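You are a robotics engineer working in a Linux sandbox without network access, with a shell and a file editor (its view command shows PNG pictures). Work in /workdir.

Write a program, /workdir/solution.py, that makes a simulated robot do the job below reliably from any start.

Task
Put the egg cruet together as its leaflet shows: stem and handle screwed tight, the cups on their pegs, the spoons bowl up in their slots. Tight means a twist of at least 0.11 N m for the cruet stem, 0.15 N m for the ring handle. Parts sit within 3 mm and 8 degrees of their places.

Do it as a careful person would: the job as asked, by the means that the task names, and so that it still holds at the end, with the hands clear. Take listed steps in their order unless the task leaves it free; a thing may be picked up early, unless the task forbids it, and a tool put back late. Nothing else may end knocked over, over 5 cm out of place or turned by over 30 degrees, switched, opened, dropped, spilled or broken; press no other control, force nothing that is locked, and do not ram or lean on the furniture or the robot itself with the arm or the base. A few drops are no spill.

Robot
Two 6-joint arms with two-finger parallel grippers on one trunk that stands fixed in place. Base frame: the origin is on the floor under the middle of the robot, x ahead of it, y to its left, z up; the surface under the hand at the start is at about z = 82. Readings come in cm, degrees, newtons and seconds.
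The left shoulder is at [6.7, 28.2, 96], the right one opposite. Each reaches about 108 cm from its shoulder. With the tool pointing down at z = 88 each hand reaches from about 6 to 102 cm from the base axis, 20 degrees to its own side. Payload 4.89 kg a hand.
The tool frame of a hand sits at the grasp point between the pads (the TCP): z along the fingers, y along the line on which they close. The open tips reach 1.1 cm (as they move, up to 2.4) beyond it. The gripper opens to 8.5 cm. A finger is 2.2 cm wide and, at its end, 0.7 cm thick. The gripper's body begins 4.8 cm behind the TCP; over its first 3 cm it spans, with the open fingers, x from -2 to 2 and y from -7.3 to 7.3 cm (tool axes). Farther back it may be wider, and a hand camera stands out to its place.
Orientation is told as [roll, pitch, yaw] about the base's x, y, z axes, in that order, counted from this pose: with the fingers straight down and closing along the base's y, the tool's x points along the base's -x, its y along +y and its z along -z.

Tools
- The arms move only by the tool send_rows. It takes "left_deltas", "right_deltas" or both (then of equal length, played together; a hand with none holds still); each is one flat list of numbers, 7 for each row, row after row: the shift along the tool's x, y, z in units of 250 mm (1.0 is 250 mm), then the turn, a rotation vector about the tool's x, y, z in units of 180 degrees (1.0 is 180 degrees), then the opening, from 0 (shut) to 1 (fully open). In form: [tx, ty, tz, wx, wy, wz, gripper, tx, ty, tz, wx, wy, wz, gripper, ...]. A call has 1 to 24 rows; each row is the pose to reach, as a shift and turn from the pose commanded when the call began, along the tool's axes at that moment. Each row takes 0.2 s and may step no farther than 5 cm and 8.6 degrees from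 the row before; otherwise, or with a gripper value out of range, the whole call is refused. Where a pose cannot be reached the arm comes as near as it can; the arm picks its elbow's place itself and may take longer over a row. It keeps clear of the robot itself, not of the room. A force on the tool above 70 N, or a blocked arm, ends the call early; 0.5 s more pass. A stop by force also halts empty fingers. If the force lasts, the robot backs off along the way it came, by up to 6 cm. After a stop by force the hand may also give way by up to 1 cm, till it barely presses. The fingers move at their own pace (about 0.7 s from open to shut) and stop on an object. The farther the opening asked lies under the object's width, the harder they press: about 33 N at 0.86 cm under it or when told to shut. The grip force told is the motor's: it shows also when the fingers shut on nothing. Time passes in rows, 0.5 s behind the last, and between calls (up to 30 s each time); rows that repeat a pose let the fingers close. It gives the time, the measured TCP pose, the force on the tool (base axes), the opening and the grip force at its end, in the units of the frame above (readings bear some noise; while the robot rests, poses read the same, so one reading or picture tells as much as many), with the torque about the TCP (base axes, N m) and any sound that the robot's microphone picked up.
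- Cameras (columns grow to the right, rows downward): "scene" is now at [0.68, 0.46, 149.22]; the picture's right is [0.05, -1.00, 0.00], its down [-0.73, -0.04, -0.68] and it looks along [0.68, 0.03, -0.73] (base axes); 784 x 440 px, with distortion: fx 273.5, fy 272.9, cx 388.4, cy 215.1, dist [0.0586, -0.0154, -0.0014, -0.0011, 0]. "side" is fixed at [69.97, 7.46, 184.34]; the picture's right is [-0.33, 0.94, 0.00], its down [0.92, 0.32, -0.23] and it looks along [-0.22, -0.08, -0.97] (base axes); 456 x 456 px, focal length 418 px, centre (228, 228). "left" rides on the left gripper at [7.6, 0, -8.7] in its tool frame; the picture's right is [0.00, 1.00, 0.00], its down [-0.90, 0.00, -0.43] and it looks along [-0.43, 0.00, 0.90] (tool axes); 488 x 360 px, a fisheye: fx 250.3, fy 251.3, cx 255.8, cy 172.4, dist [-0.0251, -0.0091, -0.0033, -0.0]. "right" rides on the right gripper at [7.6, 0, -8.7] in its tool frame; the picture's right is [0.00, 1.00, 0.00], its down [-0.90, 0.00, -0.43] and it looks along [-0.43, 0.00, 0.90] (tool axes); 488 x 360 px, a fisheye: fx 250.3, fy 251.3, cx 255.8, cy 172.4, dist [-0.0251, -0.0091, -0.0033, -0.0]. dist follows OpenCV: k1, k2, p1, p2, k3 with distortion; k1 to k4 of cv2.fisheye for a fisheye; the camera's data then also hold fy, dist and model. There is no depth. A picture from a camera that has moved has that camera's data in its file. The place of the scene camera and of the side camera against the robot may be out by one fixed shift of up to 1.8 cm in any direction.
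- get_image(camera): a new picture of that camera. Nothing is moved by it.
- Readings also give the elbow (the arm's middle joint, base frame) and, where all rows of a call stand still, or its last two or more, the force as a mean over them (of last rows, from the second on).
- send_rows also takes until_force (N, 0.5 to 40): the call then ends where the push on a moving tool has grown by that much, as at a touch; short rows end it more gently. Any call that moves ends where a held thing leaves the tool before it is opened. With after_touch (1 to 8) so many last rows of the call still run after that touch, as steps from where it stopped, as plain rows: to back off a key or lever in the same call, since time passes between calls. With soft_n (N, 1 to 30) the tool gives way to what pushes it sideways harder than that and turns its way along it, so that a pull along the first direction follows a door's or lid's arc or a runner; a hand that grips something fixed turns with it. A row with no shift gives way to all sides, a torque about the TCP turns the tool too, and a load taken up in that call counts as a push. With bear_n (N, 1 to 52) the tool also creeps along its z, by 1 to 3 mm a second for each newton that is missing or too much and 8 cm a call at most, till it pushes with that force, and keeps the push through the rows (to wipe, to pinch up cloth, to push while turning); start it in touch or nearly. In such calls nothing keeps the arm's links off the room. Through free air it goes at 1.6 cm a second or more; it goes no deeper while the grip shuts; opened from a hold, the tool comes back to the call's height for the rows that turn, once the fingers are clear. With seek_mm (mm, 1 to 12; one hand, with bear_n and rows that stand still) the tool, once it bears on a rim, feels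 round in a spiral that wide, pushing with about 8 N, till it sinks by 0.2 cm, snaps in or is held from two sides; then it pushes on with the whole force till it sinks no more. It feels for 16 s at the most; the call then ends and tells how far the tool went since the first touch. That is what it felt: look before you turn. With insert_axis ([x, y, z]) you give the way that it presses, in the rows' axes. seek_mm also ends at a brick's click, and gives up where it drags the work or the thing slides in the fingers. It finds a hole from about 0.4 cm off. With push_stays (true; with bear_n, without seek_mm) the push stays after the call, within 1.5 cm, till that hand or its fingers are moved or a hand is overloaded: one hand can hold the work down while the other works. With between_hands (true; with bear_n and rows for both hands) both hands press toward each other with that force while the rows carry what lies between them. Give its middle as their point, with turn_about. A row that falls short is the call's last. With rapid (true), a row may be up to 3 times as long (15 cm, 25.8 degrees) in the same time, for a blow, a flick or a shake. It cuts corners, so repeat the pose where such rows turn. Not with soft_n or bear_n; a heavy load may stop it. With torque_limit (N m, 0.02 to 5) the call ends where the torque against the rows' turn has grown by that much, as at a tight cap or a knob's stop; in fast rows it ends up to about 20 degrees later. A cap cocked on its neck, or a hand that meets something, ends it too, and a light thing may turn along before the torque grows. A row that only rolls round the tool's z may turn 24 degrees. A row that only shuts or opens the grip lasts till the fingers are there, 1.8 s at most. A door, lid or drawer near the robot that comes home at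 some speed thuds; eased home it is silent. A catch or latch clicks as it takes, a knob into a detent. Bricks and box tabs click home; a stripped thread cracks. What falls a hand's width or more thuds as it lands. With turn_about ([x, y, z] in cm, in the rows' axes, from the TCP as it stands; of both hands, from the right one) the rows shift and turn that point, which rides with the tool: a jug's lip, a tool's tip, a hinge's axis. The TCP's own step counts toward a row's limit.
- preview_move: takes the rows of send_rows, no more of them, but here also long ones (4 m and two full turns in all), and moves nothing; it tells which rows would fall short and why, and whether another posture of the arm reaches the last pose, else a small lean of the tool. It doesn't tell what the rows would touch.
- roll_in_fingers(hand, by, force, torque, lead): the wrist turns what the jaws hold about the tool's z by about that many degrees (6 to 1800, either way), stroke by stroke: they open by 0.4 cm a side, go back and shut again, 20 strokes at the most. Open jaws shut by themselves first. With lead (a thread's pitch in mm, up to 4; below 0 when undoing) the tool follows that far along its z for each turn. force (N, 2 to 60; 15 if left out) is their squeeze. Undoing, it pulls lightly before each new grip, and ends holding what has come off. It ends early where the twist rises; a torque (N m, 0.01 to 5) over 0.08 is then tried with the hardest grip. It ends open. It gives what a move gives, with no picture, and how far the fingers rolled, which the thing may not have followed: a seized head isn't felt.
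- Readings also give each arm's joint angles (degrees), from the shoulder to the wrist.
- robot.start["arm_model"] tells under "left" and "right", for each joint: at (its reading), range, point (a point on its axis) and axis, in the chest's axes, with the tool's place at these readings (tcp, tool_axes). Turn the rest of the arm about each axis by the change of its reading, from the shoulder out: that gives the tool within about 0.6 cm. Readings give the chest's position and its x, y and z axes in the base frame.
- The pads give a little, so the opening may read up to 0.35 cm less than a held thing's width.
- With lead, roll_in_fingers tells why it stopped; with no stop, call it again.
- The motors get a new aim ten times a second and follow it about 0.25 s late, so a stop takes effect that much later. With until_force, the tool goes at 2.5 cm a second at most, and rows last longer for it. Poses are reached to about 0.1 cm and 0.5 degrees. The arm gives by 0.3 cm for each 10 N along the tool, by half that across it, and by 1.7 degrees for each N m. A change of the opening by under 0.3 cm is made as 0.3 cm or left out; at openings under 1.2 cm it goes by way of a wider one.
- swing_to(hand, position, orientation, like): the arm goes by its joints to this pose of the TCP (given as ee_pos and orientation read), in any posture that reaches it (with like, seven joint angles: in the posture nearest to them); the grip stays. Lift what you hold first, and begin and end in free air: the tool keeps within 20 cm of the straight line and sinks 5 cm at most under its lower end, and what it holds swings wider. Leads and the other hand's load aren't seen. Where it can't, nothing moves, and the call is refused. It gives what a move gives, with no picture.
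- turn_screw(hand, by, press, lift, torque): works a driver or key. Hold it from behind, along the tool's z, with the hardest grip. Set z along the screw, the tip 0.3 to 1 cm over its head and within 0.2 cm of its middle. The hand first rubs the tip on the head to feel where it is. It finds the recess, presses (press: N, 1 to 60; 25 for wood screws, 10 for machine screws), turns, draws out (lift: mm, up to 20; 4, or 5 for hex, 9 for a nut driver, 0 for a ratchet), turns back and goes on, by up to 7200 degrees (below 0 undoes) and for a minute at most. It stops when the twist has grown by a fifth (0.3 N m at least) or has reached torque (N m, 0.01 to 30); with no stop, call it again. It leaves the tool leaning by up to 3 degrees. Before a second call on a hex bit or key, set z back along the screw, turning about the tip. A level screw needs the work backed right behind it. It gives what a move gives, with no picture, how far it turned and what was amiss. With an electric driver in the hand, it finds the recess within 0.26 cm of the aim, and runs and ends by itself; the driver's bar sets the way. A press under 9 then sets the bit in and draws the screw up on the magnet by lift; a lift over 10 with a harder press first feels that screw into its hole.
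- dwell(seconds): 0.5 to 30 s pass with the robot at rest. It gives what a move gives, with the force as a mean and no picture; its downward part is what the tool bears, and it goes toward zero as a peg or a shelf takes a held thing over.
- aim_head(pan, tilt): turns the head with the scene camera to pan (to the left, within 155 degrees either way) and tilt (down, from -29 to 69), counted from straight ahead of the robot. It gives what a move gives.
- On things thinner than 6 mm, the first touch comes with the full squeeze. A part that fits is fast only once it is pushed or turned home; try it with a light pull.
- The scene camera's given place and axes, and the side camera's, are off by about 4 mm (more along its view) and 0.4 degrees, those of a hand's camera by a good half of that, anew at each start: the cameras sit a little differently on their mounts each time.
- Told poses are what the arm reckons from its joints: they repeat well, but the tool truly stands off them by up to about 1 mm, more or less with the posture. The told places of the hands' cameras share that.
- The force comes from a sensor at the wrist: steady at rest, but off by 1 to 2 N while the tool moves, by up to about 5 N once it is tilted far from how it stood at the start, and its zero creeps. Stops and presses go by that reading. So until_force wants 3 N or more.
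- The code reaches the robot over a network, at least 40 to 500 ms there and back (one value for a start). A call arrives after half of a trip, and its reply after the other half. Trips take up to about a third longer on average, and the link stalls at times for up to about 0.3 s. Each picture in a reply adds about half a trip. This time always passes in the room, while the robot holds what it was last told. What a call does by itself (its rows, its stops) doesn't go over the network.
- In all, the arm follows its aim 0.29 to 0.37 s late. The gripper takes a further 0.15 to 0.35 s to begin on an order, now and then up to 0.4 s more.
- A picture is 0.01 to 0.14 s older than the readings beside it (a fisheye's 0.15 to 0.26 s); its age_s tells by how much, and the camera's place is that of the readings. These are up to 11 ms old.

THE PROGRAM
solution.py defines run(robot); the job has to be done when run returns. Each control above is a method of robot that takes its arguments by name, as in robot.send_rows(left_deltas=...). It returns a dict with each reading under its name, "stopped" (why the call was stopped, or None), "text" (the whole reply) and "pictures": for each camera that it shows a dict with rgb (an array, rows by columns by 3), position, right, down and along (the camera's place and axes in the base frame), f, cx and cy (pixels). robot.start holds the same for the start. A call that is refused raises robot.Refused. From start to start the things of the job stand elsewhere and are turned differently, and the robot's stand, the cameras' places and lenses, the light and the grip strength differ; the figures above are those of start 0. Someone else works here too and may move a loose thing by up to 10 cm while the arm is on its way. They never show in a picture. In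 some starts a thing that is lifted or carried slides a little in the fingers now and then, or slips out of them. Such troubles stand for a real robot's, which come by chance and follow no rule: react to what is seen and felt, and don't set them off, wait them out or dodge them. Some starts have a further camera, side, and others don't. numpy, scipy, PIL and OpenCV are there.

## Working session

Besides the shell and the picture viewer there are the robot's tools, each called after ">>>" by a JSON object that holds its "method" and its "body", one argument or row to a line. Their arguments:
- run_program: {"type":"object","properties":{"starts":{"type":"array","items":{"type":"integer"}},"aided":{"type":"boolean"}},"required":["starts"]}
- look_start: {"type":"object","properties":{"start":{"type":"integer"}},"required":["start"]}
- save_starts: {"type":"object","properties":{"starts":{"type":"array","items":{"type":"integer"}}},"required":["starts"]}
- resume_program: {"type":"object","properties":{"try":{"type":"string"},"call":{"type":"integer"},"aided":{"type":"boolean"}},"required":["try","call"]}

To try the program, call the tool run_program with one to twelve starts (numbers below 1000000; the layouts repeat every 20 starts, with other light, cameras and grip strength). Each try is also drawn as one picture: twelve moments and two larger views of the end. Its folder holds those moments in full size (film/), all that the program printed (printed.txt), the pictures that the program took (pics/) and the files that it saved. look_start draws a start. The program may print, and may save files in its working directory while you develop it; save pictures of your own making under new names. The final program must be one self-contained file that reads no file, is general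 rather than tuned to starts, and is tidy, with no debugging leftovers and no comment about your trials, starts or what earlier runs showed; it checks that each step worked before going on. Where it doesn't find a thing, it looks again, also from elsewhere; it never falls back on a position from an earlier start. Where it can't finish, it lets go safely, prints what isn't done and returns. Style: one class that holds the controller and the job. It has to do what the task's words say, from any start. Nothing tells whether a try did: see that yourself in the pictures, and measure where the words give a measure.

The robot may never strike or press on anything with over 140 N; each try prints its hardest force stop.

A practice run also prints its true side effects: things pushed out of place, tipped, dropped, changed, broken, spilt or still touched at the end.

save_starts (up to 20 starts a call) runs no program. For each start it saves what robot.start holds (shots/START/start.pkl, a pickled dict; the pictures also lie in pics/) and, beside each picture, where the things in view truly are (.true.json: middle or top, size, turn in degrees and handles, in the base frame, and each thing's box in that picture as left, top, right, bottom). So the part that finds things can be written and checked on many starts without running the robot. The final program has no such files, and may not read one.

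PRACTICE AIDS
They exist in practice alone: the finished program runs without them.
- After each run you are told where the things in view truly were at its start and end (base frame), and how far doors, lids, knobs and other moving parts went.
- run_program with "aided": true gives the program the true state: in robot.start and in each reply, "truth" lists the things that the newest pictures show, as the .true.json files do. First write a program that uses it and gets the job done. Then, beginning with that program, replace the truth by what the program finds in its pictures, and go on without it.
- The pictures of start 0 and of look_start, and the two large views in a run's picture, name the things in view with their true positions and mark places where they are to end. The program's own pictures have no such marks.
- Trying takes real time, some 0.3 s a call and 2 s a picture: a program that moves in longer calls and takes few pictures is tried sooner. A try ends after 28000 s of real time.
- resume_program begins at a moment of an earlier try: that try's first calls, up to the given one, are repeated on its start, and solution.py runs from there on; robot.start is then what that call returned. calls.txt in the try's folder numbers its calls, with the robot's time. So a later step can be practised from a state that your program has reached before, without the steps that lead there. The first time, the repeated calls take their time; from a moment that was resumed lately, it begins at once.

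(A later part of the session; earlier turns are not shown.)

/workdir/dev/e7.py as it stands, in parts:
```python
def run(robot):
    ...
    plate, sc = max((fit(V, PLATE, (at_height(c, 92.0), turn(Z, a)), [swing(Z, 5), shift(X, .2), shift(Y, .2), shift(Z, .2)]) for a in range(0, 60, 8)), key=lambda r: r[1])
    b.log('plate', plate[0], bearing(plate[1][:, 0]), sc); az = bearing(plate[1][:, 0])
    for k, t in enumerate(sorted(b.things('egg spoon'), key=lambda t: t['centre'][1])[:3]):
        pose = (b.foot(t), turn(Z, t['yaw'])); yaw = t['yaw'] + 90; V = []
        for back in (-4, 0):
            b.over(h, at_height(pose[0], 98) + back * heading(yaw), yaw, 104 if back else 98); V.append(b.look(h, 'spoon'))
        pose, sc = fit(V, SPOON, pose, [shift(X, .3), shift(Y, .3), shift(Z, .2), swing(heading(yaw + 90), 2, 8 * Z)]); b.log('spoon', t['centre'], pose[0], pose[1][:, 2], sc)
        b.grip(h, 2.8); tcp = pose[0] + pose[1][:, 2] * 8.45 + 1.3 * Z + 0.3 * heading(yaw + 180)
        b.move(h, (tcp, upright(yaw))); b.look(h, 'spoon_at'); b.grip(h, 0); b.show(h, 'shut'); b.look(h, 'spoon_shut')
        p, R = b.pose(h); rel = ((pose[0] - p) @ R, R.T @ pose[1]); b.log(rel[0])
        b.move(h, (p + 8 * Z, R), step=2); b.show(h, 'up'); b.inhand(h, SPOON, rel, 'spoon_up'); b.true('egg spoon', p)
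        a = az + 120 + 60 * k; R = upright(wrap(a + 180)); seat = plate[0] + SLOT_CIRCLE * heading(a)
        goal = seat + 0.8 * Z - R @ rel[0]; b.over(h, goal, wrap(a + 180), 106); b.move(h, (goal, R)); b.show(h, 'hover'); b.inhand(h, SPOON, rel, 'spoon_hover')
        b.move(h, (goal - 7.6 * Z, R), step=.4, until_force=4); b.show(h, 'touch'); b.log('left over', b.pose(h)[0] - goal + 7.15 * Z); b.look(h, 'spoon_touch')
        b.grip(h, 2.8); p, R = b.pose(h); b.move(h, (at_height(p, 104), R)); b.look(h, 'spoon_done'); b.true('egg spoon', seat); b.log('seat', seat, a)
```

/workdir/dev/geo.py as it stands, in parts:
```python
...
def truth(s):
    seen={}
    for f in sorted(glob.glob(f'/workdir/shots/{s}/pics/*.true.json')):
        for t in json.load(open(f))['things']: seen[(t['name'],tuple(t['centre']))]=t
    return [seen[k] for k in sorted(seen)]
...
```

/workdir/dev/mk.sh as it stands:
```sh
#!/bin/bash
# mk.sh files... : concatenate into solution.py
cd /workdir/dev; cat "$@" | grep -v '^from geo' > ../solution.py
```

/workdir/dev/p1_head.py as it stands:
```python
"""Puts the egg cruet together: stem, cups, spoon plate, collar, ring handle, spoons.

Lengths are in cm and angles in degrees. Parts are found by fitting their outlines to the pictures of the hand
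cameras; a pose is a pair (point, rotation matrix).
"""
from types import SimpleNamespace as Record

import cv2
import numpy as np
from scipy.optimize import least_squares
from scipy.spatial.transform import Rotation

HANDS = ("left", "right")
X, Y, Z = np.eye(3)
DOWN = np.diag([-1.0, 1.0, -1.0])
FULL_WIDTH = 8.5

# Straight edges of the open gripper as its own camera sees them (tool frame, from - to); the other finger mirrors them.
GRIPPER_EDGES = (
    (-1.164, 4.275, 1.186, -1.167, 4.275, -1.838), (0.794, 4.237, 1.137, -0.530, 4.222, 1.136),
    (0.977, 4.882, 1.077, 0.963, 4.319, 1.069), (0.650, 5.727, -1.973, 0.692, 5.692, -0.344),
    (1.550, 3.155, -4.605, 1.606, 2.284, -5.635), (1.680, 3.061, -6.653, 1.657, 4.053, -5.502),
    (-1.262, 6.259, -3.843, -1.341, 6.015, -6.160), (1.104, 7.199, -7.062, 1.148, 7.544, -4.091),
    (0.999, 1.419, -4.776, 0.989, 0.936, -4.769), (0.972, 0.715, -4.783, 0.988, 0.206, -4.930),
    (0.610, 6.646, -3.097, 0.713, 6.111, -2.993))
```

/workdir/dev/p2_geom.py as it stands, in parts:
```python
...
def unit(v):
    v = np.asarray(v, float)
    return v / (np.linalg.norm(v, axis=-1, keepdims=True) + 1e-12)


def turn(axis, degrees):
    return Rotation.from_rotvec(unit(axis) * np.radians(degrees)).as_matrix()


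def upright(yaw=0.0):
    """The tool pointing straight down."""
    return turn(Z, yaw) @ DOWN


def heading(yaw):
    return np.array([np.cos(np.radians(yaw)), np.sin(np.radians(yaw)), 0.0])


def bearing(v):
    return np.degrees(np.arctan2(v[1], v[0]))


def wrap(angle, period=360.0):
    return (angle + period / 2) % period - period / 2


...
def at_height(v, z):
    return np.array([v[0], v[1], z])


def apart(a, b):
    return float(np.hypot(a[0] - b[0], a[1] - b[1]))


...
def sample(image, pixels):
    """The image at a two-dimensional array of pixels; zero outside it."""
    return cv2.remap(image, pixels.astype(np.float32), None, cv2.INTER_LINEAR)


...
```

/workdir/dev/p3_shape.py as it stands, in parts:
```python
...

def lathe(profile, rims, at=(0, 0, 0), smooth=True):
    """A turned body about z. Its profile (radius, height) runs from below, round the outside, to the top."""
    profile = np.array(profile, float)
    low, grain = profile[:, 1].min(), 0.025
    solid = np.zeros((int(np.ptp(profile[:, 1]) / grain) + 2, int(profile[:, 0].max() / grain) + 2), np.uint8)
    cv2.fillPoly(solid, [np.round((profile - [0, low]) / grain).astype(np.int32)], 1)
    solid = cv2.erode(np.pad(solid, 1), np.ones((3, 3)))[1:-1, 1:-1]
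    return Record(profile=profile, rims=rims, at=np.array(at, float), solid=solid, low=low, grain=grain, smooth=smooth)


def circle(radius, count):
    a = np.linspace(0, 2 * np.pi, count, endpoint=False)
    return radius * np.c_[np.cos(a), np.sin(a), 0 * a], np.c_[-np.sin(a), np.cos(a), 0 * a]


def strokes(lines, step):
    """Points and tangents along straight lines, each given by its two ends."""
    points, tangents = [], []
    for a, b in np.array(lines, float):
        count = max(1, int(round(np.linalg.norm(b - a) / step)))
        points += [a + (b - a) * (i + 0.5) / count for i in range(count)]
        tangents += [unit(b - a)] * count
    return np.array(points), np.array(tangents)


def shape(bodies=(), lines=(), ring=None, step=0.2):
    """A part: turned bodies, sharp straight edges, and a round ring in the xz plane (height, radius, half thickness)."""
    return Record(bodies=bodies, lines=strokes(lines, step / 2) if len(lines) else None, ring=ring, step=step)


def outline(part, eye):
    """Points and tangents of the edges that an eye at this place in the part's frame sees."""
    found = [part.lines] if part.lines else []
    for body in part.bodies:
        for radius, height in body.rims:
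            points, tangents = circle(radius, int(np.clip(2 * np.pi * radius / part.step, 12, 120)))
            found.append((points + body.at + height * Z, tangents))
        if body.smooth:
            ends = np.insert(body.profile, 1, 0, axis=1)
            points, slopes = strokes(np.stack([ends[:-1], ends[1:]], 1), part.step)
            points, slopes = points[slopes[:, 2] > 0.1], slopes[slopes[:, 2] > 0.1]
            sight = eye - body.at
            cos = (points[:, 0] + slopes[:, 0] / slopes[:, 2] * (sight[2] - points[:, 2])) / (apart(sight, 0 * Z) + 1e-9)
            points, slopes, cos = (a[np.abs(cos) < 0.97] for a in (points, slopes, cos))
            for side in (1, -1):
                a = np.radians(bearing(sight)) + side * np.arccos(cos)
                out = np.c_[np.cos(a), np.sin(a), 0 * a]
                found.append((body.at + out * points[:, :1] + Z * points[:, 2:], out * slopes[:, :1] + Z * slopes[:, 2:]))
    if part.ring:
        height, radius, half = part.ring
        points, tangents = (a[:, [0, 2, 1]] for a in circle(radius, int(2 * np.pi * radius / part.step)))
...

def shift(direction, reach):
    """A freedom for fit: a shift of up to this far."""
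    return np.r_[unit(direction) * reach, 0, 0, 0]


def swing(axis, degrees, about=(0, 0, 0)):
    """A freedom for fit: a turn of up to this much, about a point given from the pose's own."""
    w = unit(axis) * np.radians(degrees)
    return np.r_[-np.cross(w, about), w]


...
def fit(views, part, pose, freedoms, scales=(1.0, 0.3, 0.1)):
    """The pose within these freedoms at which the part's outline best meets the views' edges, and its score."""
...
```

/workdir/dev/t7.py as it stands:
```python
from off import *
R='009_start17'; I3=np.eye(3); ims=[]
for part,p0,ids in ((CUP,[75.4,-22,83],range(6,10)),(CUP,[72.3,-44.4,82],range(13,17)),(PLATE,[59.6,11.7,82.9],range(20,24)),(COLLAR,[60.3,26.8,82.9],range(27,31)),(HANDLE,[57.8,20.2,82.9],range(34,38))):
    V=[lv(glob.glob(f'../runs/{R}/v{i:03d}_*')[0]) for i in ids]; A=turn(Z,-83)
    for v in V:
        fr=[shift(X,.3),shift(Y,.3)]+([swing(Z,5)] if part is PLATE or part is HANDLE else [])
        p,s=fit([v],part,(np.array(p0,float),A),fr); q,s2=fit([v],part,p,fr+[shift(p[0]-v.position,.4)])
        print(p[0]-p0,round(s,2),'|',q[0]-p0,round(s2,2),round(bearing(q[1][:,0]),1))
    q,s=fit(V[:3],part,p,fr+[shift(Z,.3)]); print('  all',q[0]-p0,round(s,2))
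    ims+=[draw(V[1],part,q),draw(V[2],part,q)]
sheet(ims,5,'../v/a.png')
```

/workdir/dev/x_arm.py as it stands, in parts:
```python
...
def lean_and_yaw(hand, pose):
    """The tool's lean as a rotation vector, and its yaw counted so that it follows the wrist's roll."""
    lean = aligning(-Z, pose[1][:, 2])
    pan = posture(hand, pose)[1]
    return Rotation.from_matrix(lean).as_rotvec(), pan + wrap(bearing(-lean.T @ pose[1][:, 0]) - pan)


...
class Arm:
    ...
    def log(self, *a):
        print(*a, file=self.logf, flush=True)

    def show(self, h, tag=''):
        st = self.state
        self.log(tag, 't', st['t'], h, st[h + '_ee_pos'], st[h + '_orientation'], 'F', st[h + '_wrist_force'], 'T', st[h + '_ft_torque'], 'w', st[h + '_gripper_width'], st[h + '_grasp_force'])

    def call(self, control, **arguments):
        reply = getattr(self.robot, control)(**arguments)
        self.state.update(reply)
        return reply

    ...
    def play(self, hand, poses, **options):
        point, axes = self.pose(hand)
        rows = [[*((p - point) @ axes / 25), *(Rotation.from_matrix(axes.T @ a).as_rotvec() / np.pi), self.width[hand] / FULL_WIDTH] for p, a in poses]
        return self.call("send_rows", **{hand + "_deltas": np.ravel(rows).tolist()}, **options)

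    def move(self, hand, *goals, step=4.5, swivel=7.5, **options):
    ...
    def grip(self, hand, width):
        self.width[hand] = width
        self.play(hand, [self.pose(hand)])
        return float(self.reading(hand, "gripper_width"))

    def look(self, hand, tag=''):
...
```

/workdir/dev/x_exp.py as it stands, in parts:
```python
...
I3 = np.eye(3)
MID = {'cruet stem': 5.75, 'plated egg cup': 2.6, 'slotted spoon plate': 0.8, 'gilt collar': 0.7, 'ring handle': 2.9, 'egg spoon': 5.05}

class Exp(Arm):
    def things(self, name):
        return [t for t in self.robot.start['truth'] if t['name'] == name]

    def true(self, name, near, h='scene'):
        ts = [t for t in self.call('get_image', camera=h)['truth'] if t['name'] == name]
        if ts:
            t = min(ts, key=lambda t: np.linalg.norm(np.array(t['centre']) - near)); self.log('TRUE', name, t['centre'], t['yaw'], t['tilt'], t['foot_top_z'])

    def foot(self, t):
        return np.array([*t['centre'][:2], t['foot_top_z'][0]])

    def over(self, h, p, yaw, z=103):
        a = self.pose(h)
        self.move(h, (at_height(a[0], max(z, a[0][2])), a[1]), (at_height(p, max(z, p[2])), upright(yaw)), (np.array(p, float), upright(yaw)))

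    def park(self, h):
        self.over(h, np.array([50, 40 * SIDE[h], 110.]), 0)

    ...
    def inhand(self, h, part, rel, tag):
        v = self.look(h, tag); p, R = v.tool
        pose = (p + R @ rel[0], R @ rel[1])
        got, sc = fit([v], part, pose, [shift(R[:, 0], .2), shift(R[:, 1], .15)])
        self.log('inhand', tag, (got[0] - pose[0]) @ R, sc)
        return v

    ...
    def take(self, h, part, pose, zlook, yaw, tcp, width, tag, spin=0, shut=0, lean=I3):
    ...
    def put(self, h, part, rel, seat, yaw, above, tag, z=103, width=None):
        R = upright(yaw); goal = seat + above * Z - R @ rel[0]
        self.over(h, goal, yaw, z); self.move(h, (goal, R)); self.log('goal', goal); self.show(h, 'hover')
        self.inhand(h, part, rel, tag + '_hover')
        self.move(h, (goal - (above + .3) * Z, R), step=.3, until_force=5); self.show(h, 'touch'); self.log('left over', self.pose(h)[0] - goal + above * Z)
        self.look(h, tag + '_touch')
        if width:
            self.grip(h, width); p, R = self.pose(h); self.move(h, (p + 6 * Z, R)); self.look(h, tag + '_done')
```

View /workdir/runs/011_start17/film.png

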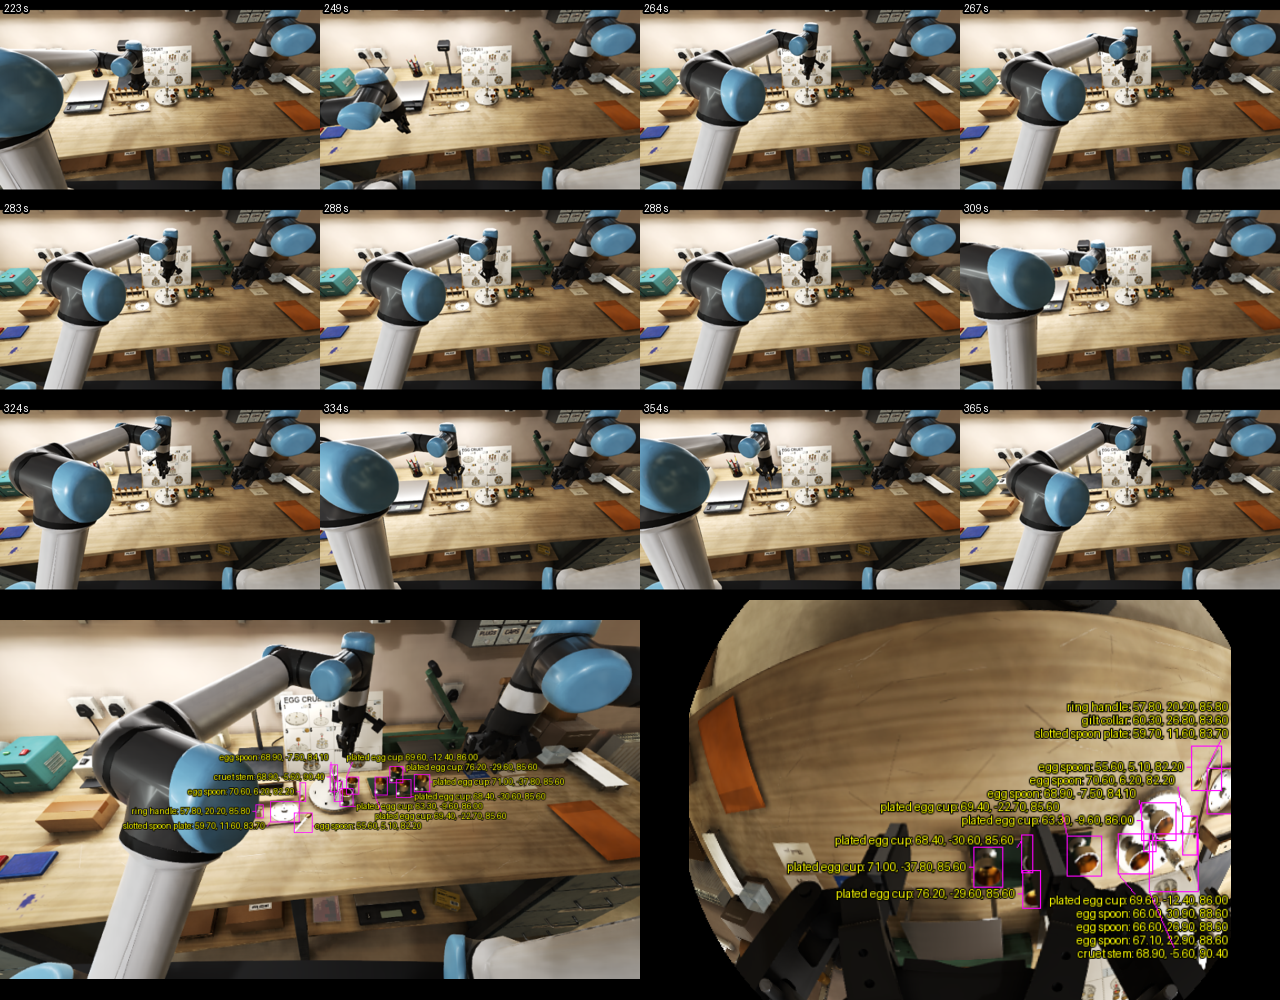

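```bash
cd /workdir/dev
python3 - <<'E'
s=open('p3_shape.py').read()
a=s.index('def lathe'); b=s.index('def shift')
new='''def circle(radius, count):
    a = np.linspace(0, 2 * np.pi, count, endpoint=False)
    return radius * np.c_[np.cos(a), np.sin(a), 0 * a], np.c_[-np.sin(a), np.cos(a), 0 * a]


def joined(corners):
    corners = np.array(corners, float)
    return list(zip(corners[:-1], corners[1:]))


def strokes(lines, step):
    """Points and tangents along straight lines, each given by its two ends."""
    points, tangents = [], []
    for a, b in np.array(lines, float):
        count = max(1, int(round(np.linalg.norm(b - a) / step)))
        points += [a + (b - a) * (i + 0.5) / count for i in range(count)]
        tangents += [unit(b - a)] * count
    return np.array(points), np.array(tangents)


def lathe(profile, rims=(), at=(0, 0, 0), axes=np.eye(3), step=0.15, grain=0.025):
    """A turned body. Its profile (radius, height) runs from below, round the outside, to the top.

    Rims are the numbers of the profile's corners that show as edges from any side.
    """
    profile = np.array(profile, float)
    low = profile[:, 1].min()
    solid = np.zeros((int(np.ptp(profile[:, 1]) / grain) + 2, int(profile[:, 0].max() / grain) + 2), np.uint8)
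    cv2.fillPoly(solid, [np.round((profile - [0, low]) / grain).astype(np.int32)], 1)
    solid = cv2.erode(np.pad(solid, 1), np.ones((3, 3)))[1:-1, 1:-1]
    slopes = unit(np.diff(profile, axis=0))
    hoops = []
    for i, (radius, height) in enumerate(profile[1:-1], 1):
        before, after = slopes[i - 1], slopes[i]
        if i in rims or before[0] * after[1] > before[1] * after[0]:
            out, tangents = circle(1.0, int(np.clip(2 * np.pi * radius / step, 12, 120)))
            faces = [(out * dz - Z * dr) * (i not in rims) for dr, dz in (before, after)]
            hoops.append(np.stack([out * radius + Z * height, tangents, *faces]))
    points, tangents = strokes(joined(np.insert(profile, 1, 0, axis=1)), step)
    rising = np.abs(tangents[:, 2]) > 0.1
    return Record(at=np.array(at, float), axes=axes, solid=solid, low=low, grain=grain, hoops=np.hstack(hoops),
                  flank=(points[rising], tangents[rising]))


def shape(bodies=(), lines=(), step=0.15):
    """A part's look: turned bodies and sharp straight edges."""
    return Record(bodies=bodies, lines=strokes(lines, step) if len(lines) else None)


def outline(look, eye):
    """Points and tangents of the edges that an eye at this place in the part's frame sees."""
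    found = [look.lines] if look.lines else []
    for body in look.bodies:
        sight = (eye - body.at) @ body.axes
        points, tangents, before, after = body.hoops
        edge = ((sight - points) * before).sum(1) * ((sight - points) * after).sum(1) <= 0
        edges = [(points[edge], tangents[edge])]
        points, slopes = body.flank
        cos = (points[:, 0] + slopes[:, 0] / slopes[:, 2] * (sight[2] - points[:, 2])) / (np.hypot(*sight[:2]) + 1e-9)
        points, slopes, cos = (a[np.abs(cos) < 0.8] for a in (points, slopes, cos))
        for side in (1, -1):
            a = np.radians(bearing(sight)) + side * np.arccos(cos)
            out = np.c_[np.cos(a), np.sin(a), 0 * a]
            edges.append((out * points[:, :1] + Z * points[:, 2:], out * slopes[:, :1] + Z * slopes[:, 2:]))
        found += [(body.at + points @ body.axes.T, tangents @ body.axes.T) for points, tangents in edges]
    points, tangents = (np.vstack(a) for a in zip(*found))
    rays = unit(eye - points)
    probes = points[:, None] + rays[:, None] * np.geomspace(0.08, 9.0, 40)[:, None]
    seen = np.abs((rays * tangents).sum(1)) < 0.93
    for body in look.bodies:
        q = (probes - body.at) @ body.axes
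        cell = np.stack([np.maximum(np.hypot(q[..., 0], q[..., 1]), 2 * body.grain), q[..., 2] - body.low], -1)
        seen &= ~sample(body.solid, cell / body.grain).any(1)
    return points[seen], tangents[seen]


'''
open('p3_shape.py','w').write(s[:a]+new+s[b:])
E
cat > p4_parts.py <<'E'


# ---------------------------------------------------------------- the parts

PEG_CIRCLE, PEG_HEIGHT, BOSS_HEIGHT, STUD_TOP = 6.8, 1.0, 1.2, 2.3
SLOT_CIRCLE, PLATE_TOP, HUB_TOP = 3.8, 0.3, 1.6

BASE_DISC = shape([lathe([(0, -0.05), (9.0, 0), (0, 0)], [1])])
BASE_BOSS = lathe([(0, 0), (2.0, 0), (1.0, BOSS_HEIGHT), (0.3, BOSS_HEIGHT), (0.3, STUD_TOP), (0, STUD_TOP)], [1, 2, 4])
BASE_PEGS = [lathe([(0, 0), (0.4, 0), (0.4, PEG_HEIGHT), (0, PEG_HEIGHT)], [1, 2], PEG_CIRCLE * heading(60 * i))
             for i in range(6)]
BASE = shape([*BASE_DISC.bodies, BASE_BOSS, *BASE_PEGS])

CUP = shape([lathe([(0, 0), (1.55, 0), (1.55, 0.1), (0.7, 0.5), (0.7, 1.4), (1.1, 1.55), (1.6, 2.1), (1.95, 2.9),
                    (2.06, 3.7), (2.06, 5.2), (1.94, 5.2), (1.94, 3.7), (1.8, 2.9), (1.4, 2.2), (0, 1.8)],
                   [9, 10], step=0.2)])
STEM = shape([lathe([(0, 0), (1.0, 0), (1.0, 0.7), (0.7, 1.3), (0.7, 3.0), (1.05, 3.5), (1.05, 6.2), (0.75, 6.7),
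                     (1.05, 7.25), (1.05, 7.4), (0.275, 7.4), (0.275, 11.5), (0, 11.5)], [9, 11])])
PLATE = shape([lathe([(0, 0), (4.8, 0), (4.8, PLATE_TOP), (1.2, PLATE_TOP), (1.2, HUB_TOP), (0.35, HUB_TOP), (0.35, 0)],
                     [2, 3, 4, 5], step=0.25)],
              [line for i in range(6) for line in joined(
                  [turn(Z, 60 * i) @ [SLOT_CIRCLE + 0.21 * a, 0.45 * b, PLATE_TOP]
                   for a, b in ((1, 1), (-1, 1), (-1, -1), (1, -1), (1, 1))])], 0.12)
COLLAR = shape([lathe([(0.4, 0), (0.75, 0), (1.02, 0.35), (1.02, 1.05), (0.75, 1.4), (0.4, 1.4), (0.4, 0)], [5], step=0.1)])
RING = lathe([(1.65 + 0.37 * np.cos(a), 0.37 * np.sin(a)) for a in np.radians(np.arange(0, 391, 30))],
             at=(0, 0, 3.75), axes=turn(X, 90))
HANDLE = shape([lathe([(0, 0), (0.92, 0), (0.92, 1.5), (0.6, 1.9), (0, 1.9)], [1]), RING])
SPOON = shape(lines=[line for side in (1, -1) for line in joined(
    [(side * x, 0, z) for x, z in [(0.1, 0), (0.35, 0.5), (0.35, 6.65), (0.68, 6.65), (0.68, 7.05)]])
    + joined([(side * np.sin(a), 0, 8.45 + 1.62 * np.cos(a)) for a in np.linspace(0, 2.5, 12)])])
E
sed -i 's/A=turn(Z,-83)/A=turn(Z,-53 if part is PLATE else -83)/' t7.py; python3 t7.py | grep all
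```

```text
  all [-0.02 -0.03 -0.02] 0.87
  all [-0.06  0.    0.13] 0.79
  all [0.07 0.   0.01] 1.01
  all [-0.08 -0.01  0.05] 0.87
  all [ 0.09 -0.06 -0.08] 0.74
```

View /workdir/v/a.png

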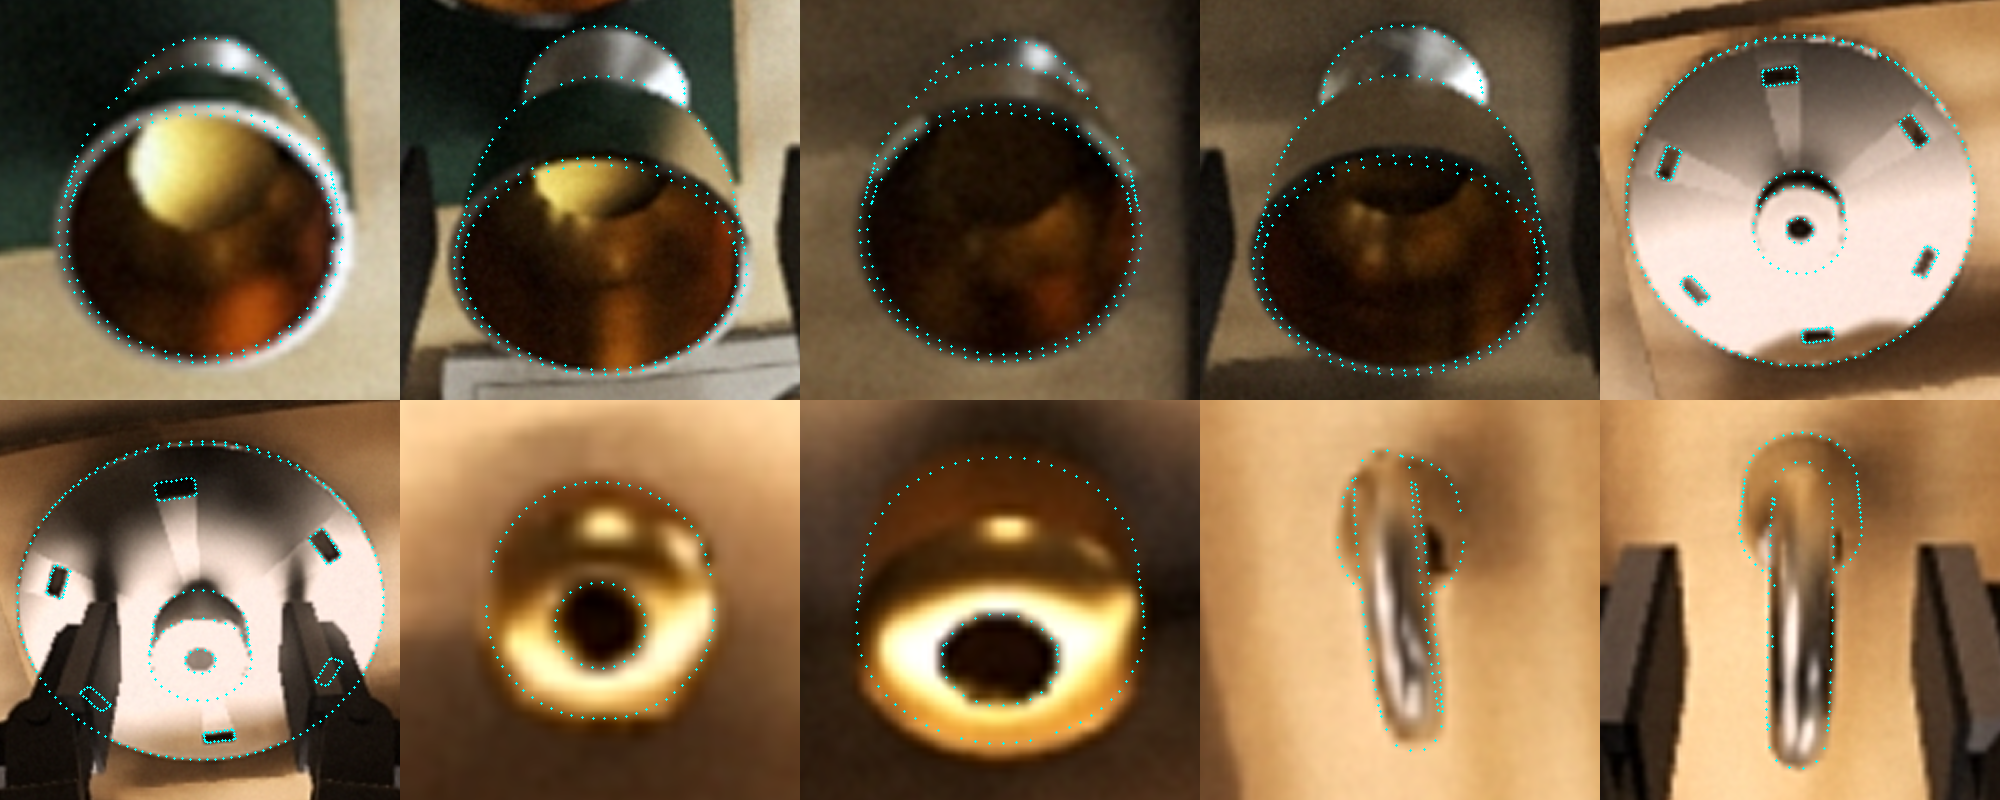

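```bash
cd /workdir/dev; cat > e8.py <<'E'
def run(robot):
    b = Exp(robot); h = 'left'
    st = b.things('cruet stem')[0]['centre']
    k = int(np.argmin([apart(st, q) for q in ((56.5, 30.6), (53.7, 31.5), (52.5, 30))]))
    c = np.array([(68.5, -5.8, 83.4), (64.55, -5.4, 83.4), (61.6, -7.6, 83.4)][k]); b.log('variant', k, st)
    b.look('left'); b.park('right')
    base = b.base(h, c); c = base[0]; az = bearing(base[1][:, 0])
    def roll(deg, step, **kw):
        n = int(np.ceil(abs(deg) / step)); g = b.width[h] / 8.5
        o = b.call('send_rows', left_deltas=[v for i in range(1, n + 1) for v in (0, 0, 0, 0, 0, deg * i / n / 180, g)], **kw)
        b.show(h, 'roll %s' % str(o['stopped'])[:70]); return o['stopped']
    def screw(name, width, final):
        for i in range(10):
            if roll(180, (12, 18, 23)[k], torque_limit=0.06, **({'bear_n': 4} if k != 1 or i == 0 else {})): break
            b.grip(h, width); roll(-180, 23); b.grip(h, 0)
        b.true(name, c + 10 * Z, h)
        roll(24, 1.0, torque_limit=final); b.true(name, c + 10 * Z, h)
    rel = b.take(h, STEM, (b.foot(b.things('cruet stem')[0]), I3), 99, 0, 7.2, 4.0, 'stem')
    b.put(h, STEM, rel, c + 1.2 * Z, 70, 2.0, 'stem')
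    screw('cruet stem', 3.2, 0.15)
    b.grip(h, 8.5); p, R = b.pose(h); b.move(h, (p + 10 * Z, R))
    t = b.things('slotted spoon plate')[0]
    rel = b.take(h, PLATE, (b.foot(t), turn(Z, t['yaw'] + 30)), 95, 0, 2.85, 4.0, 'plate', spin=5)
    have = bearing((upright(0) @ rel[1])[:, 0]); yaw = wrap(az + 30 - have, 60)
    b.put(h, PLATE, rel, c + 8.7 * Z, yaw, 4.6, 'plate', width=4.0); b.true('slotted spoon plate', c, h)
    t = b.things('gilt collar')[0]
    rel = b.take(h, COLLAR, (b.foot(t), I3), 97, 0, 2.55, 3.6, 'collar')
    b.put(h, COLLAR, rel, c + 10.3 * Z, 0, 3.0, 'collar', width=4.0); b.true('gilt collar', c, h)
    t = b.things('ring handle')[0]
    rel = b.take(h, HANDLE, (b.foot(t), turn(Z, t['yaw'])), 97, 90, 6.0, 3.0, 'handle', spin=10)
    b.put(h, HANDLE, rel, c + 11.7 * Z, 70, 1.6, 'handle', z=106)
    screw('ring handle', 5.0, 0.15); b.true('slotted spoon plate', c, h); b.true('cruet stem', c, h)
    held = b.pose(h)
    b.grip(h, 8.5); p, R = b.pose(h); b.move(h, (p + 4 * Z, R))
    V = []
    for yaw in (-60, 0, 60):
        b.over(h, at_height(c, 104), yaw); V.append(b.look(h, 'top'))
    plate, sc = max((fit(V, PLATE, (c + 8.7 * Z, turn(Z, a)), [swing(Z, 5), shift(X, .2), shift(Y, .2), shift(Z, .2)]) for a in range(0, 60, 8)), key=lambda r: r[1])
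    b.log('plate', plate[0], bearing(plate[1][:, 0]), sc, 'pegs', az); az = bearing(plate[1][:, 0])
    for n, t in enumerate(sorted(b.things('egg spoon'), key=lambda t: t['centre'][1])[:3]):
        pose = (b.foot(t), turn(Z, t['yaw'])); yaw = t['yaw'] + 90; V = []
        for back in (-4, 0):
            b.over(h, at_height(pose[0], 98) + back * heading(yaw), yaw, 106 if back else 98); V.append(b.look(h, 'spoon'))
        pose, sc = fit(V, SPOON, pose, [shift(X, .3), shift(Y, .3), shift(Z, .2), swing(heading(yaw + 90), 2, 8 * Z)]); b.log('spoon', t['centre'], pose[0], pose[1][:, 2], sc)
        b.grip(h, 2.8); tcp = pose[0] + pose[1][:, 2] * 8.45 + 1.3 * Z + 0.3 * heading(yaw + 180)
        b.move(h, (tcp, upright(yaw))); b.look(h, 'spoon_at'); b.grip(h, 0)
        p, R = b.pose(h); rel = ((pose[0] - p) @ R, R.T @ pose[1]); b.log(rel[0])
        b.move(h, (p + 8 * Z, R), step=2); b.inhand(h, SPOON, rel, 'spoon_up')
        a = az + 120 + 60 * n; R = upright(wrap(a + 180)); seat = plate[0] + SLOT_CIRCLE * heading(a) + 0.3 * Z
        goal = seat + 0.8 * Z - R @ rel[0]; b.over(h, goal, wrap(a + 180), 106); b.move(h, (goal, R)); b.inhand(h, SPOON, rel, 'spoon_hover')
        b.move(h, (goal - 7.7 * Z, R), step=.5, until_force=4); b.show(h, 'touch'); b.log('left over', b.pose(h)[0] - goal + 7.45 * Z); b.look(h, 'spoon_touch')
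        b.grip(h, 2.8); p, R = b.pose(h); b.move(h, (at_height(p, 104), R)); b.look(h, 'spoon_done'); b.true('egg spoon', seat, h); b.log('seat', seat, a)
    b.grip(h, 5); b.over(h, held[0] + 3 * Z, lean_and_yaw(h, held)[1] + (180 if lean_and_yaw(h, held)[1] < -50 else 0), 106); b.move(h, (held[0], b.pose(h)[1])); b.grip(h, 0)
    for i in range(14):
        roll(4, 2)
        if 'crack' in b.state['text'] or 'sound' in b.state['text']: b.log([l for l in b.state['text'].split('\n') if 'crack' in l or 'sound' in l])
    b.true('slotted spoon plate', c, h); b.true('cruet stem', c, h); b.true('ring handle', c, h)
    b.grip(h, 8.5); p, R = b.pose(h); b.move(h, (p + 6 * Z, R))
E
python3 -c "
from geo import *
print([t['centre'] for t in truth(11) if t['name']=='cruet stem'])"
./mk.sh p1_head.py p2_geom.py p3_shape.py p4_parts.py x_arm.py x_exp.py e8.py
```

```text
[[50.6, 30.2, 88.6]]
```

>>> {"method": "run_program", "body": {
  "starts": [17,9,11],
  "aided": true
}}

```text
start 17: the program ran to its end; ended at 304 s after 212 calls; force stops 0; side effects: none; picture: runs/012_start17/film.png
truly, at the start (base frame, cm): plated egg cup middle [75.4, -22.0, 85.6], turned -84.0 degrees; plated egg cup middle [76.2, -29.6, 85.6], turned -84.0 degrees; plated egg cup middle [72.3, -44.4, 84.6], turned -104.0 degrees; plated egg cup middle [69.4, -22.7, 85.6], turned -84.0 degrees; plated egg cup middle [68.4, -30.6, 85.6], turned -167.0 degrees; plated egg cup middle [71.0, -37.8, 85.6], turned -84.0 degrees; slotted spoon plate middle [59.6, 11.7, 83.7], turned -83.0 degrees; gilt collar middle [60.3, 26.8, 83.6], turned -61.0 degrees; egg spoon middle [66.0, 30.9, 88.6], turned -83.0 degrees; egg spoon middle [66.6, 26.9, 88.6], turned -83.0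 degrees; egg spoon middle [67.1, 22.9, 88.6], turned -83.0 degrees; egg spoon middle [67.6, 19.0, 88.6], turned -83.0 degrees; egg spoon middle [68.1, 15.0, 88.6], turned -83.0 degrees; egg spoon middle [68.6, 11.0, 88.6], turned -83.0 degrees; cruet stem middle [56.5, 30.6, 88.6], turned -83.0 degrees; ring handle middle [57.8, 20.2, 85.8], turned -83.0 degrees
truly, at the end (base frame, cm): plated egg cup middle [75.4, -22.0, 85.6], turned -84.0 degrees; plated egg cup middle [76.2, -29.6, 85.6], turned -84.0 degrees; plated egg cup middle [72.3, -44.4, 84.6], turned -104.0 degrees; plated egg cup middle [69.4, -22.7, 85.6], turned -84.0 degrees; plated egg cup middle [68.4, -30.6, 85.6], turned -167.0 degrees; plated egg cup middle [71.0, -37.8, 85.6], turned -84.0 degrees; slotted spoon plate middle [68.9, -5.7, 92.9], turned 133.0 degrees; gilt collar middle [69.0, -5.7, 94.4], turned 155.0 degrees; egg spoon middle [66.0, 30.9, 88.6], turned -83.0 degrees; egg spoon middle [66.6, 26.9, 88.6], turned -83.0 degrees; egg spoon middle [67.1, 22.9, 88.6], turned -83.0 degrees; egg spoon middle [66.0, -6.9, 92.7], turned 64.0 degrees; egg spoon middle [66.1, -8.3, 91.0], turned -45.0 degrees; egg spoon middle [65.4, -4.6, 91.0], turned -107.0 degrees; cruet stem middle [68.9, -5.7, 90.4], turned 14.0 degrees; ring handle middle [68.9, -5.7, 98.1], turned -31.0 degrees

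start 9: the program ran to its end; ended at 336 s after 220 calls; force stops 0; side effects: none; picture: runs/012_start9/film.png
truly, at the start (base frame, cm): plated egg cup middle [71.3, -21.7, 85.6], turned -83.0 degrees; plated egg cup middle [72.2, -29.3, 85.6], turned -83.0 degrees; plated egg cup middle [60.5, -31.2, 83.9], turned 96.0 degrees; plated egg cup middle [65.4, -22.4, 85.6], turned -83.0 degrees; plated egg cup middle [70.0, -44.2, 84.6], turned -45.0 degrees; plated egg cup middle [71.4, -36.5, 85.6], turned -10.0 degrees; slotted spoon plate middle [56.7, 12.5, 83.7], turned -83.0 degrees; gilt collar middle [59.3, 24.5, 83.6], turned -70.0 degrees; egg spoon middle [63.3, 31.6, 88.6], turned -83.0 degrees; egg spoon middle [63.7, 27.6, 88.6], turned -83.0 degrees; egg spoon middle [64.2, 23.7, 88.6], turned -83.0 degrees; egg spoon middle [64.7, 19.7, 88.6], turned -83.0 degrees; egg spoon middle [65.1, 15.7, 88.6], turned -83.0 degrees; egg spoon middle [65.6, 11.8, 88.6], turned -83.0 degrees; cruet stem middle [53.7, 31.5, 88.6], turned -83.0 degrees; ring handle middle [54.9, 21.1, 85.8], turned -83.0 degrees
truly, at the end (base frame, cm): plated egg cup middle [71.3, -21.7, 85.6], turned -83.0 degrees; plated egg cup middle [72.2, -29.3, 85.6], turned -83.0 degrees; plated egg cup middle [60.5, -31.2, 83.9], turned 96.0 degrees; plated egg cup middle [65.4, -22.4, 85.6], turned -83.0 degrees; plated egg cup middle [70.0, -44.2, 84.6], turned -45.0 degrees; plated egg cup middle [71.4, -36.5, 85.6], turned -10.0 degrees; slotted spoon plate middle [64.6, -5.3, 92.9], turned 41.0 degrees; gilt collar middle [64.6, -5.4, 94.4], turned 61.0 degrees; egg spoon middle [63.3, 31.6, 88.6], turned -83.0 degrees; egg spoon middle [63.7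, 27.6, 88.6], turned -83.0 degrees; egg spoon middle [64.2, 23.7, 88.6], turned -83.0 degrees; egg spoon middle [49.7, -15.7, 82.2], turned 168.0 degrees; egg spoon middle [60.9, -6.1, 91.0], turned -78.0 degrees; egg spoon middle [62.1, -2.4, 91.0], turned -139.0 degrees; cruet stem middle [64.6, -5.4, 90.4], turned -20.0 degrees; ring handle middle [64.6, -5.4, 98.0], turned -30.0 degrees

start 11: the program ran to its end; ended at 395 s after 243 calls; force stops 0; side effects: none; picture: runs/012_start11/film.png
truly, at the start (base frame, cm): plated egg cup middle [72.6, -24.3, 84.8], turned -31.0 degrees; plated egg cup middle [67.3, -31.5, 85.6], turned -87.0 degrees; plated egg cup middle [68.2, -37.5, 85.6], turned -174.0 degrees; plated egg cup middle [55.6, -24.6, 83.9], turned -89.0 degrees; plated egg cup middle [60.7, -45.8, 84.6], turned -2.0 degrees; plated egg cup middle [68.3, -45.4, 84.6], turned -159.0 degrees; slotted spoon plate middle [52.3, 11.0, 83.7], turned -87.0 degrees; gilt collar middle [57.3, 26.7, 83.6], turned 47.0 degrees; egg spoon middle [60.2, 29.6, 88.6], turned -87.0 degrees; egg spoon middle [60.4, 25.7, 88.6], turned -87.0 degrees; egg spoon middle [60.6, 21.7, 88.6], turned -87.0 degrees; egg spoon middle [60.8, 17.7, 88.6], turned -87.0 degrees; egg spoon middle [61.0, 13.7, 88.6], turned -87.0 degrees; egg spoon middle [61.2, 9.7, 88.6], turned -87.0 degrees; cruet stem middle [50.6, 30.2, 88.6], turned -87.0 degrees; ring handle middle [51.2, 19.7, 85.8], turned -87.0 degrees
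truly, at the end (base frame, cm): plated egg cup middle [72.6, -24.3, 84.8], turned -31.0 degrees; plated egg cup middle [67.3, -31.5, 85.6], turned -87.0 degrees; plated egg cup middle [68.2, -37.5, 85.6], turned -174.0 degrees; plated egg cup middle [55.6, -24.6, 83.9], turned -89.0 degrees; plated egg cup middle [60.7, -45.8, 84.6], turned -2.0 degrees; plated egg cup middle [68.3, -45.4, 84.6], turned -159.0 degrees; slotted spoon plate middle [61.3, -7.2, 92.9], turned -41.0 degrees; gilt collar middle [61.3, -7.3, 94.4], turned 104.0 degrees; egg spoon middle [60.2, 29.6, 88.6], turned -87.0 degrees; egg spoon middle [60.4, 25.7, 88.6], turned -87.0 degrees; egg spoon middle [60.6, 21.7, 88.6], turned -87.0 degrees; egg spoon middle [58.6, -14.5, 83.6], turned 31.0 degrees; egg spoon middle [57.6, -6.5, 91.0], turned -104.0 degrees; egg spoon middle [60.0, -3.6, 91.0], turned -160.0 degrees; cruet stem middle [61.3, -7.2, 90.4], turned -24.0 degrees; ring handle middle [61.3, -7.2, 98.0], turned -106.0 degrees
```

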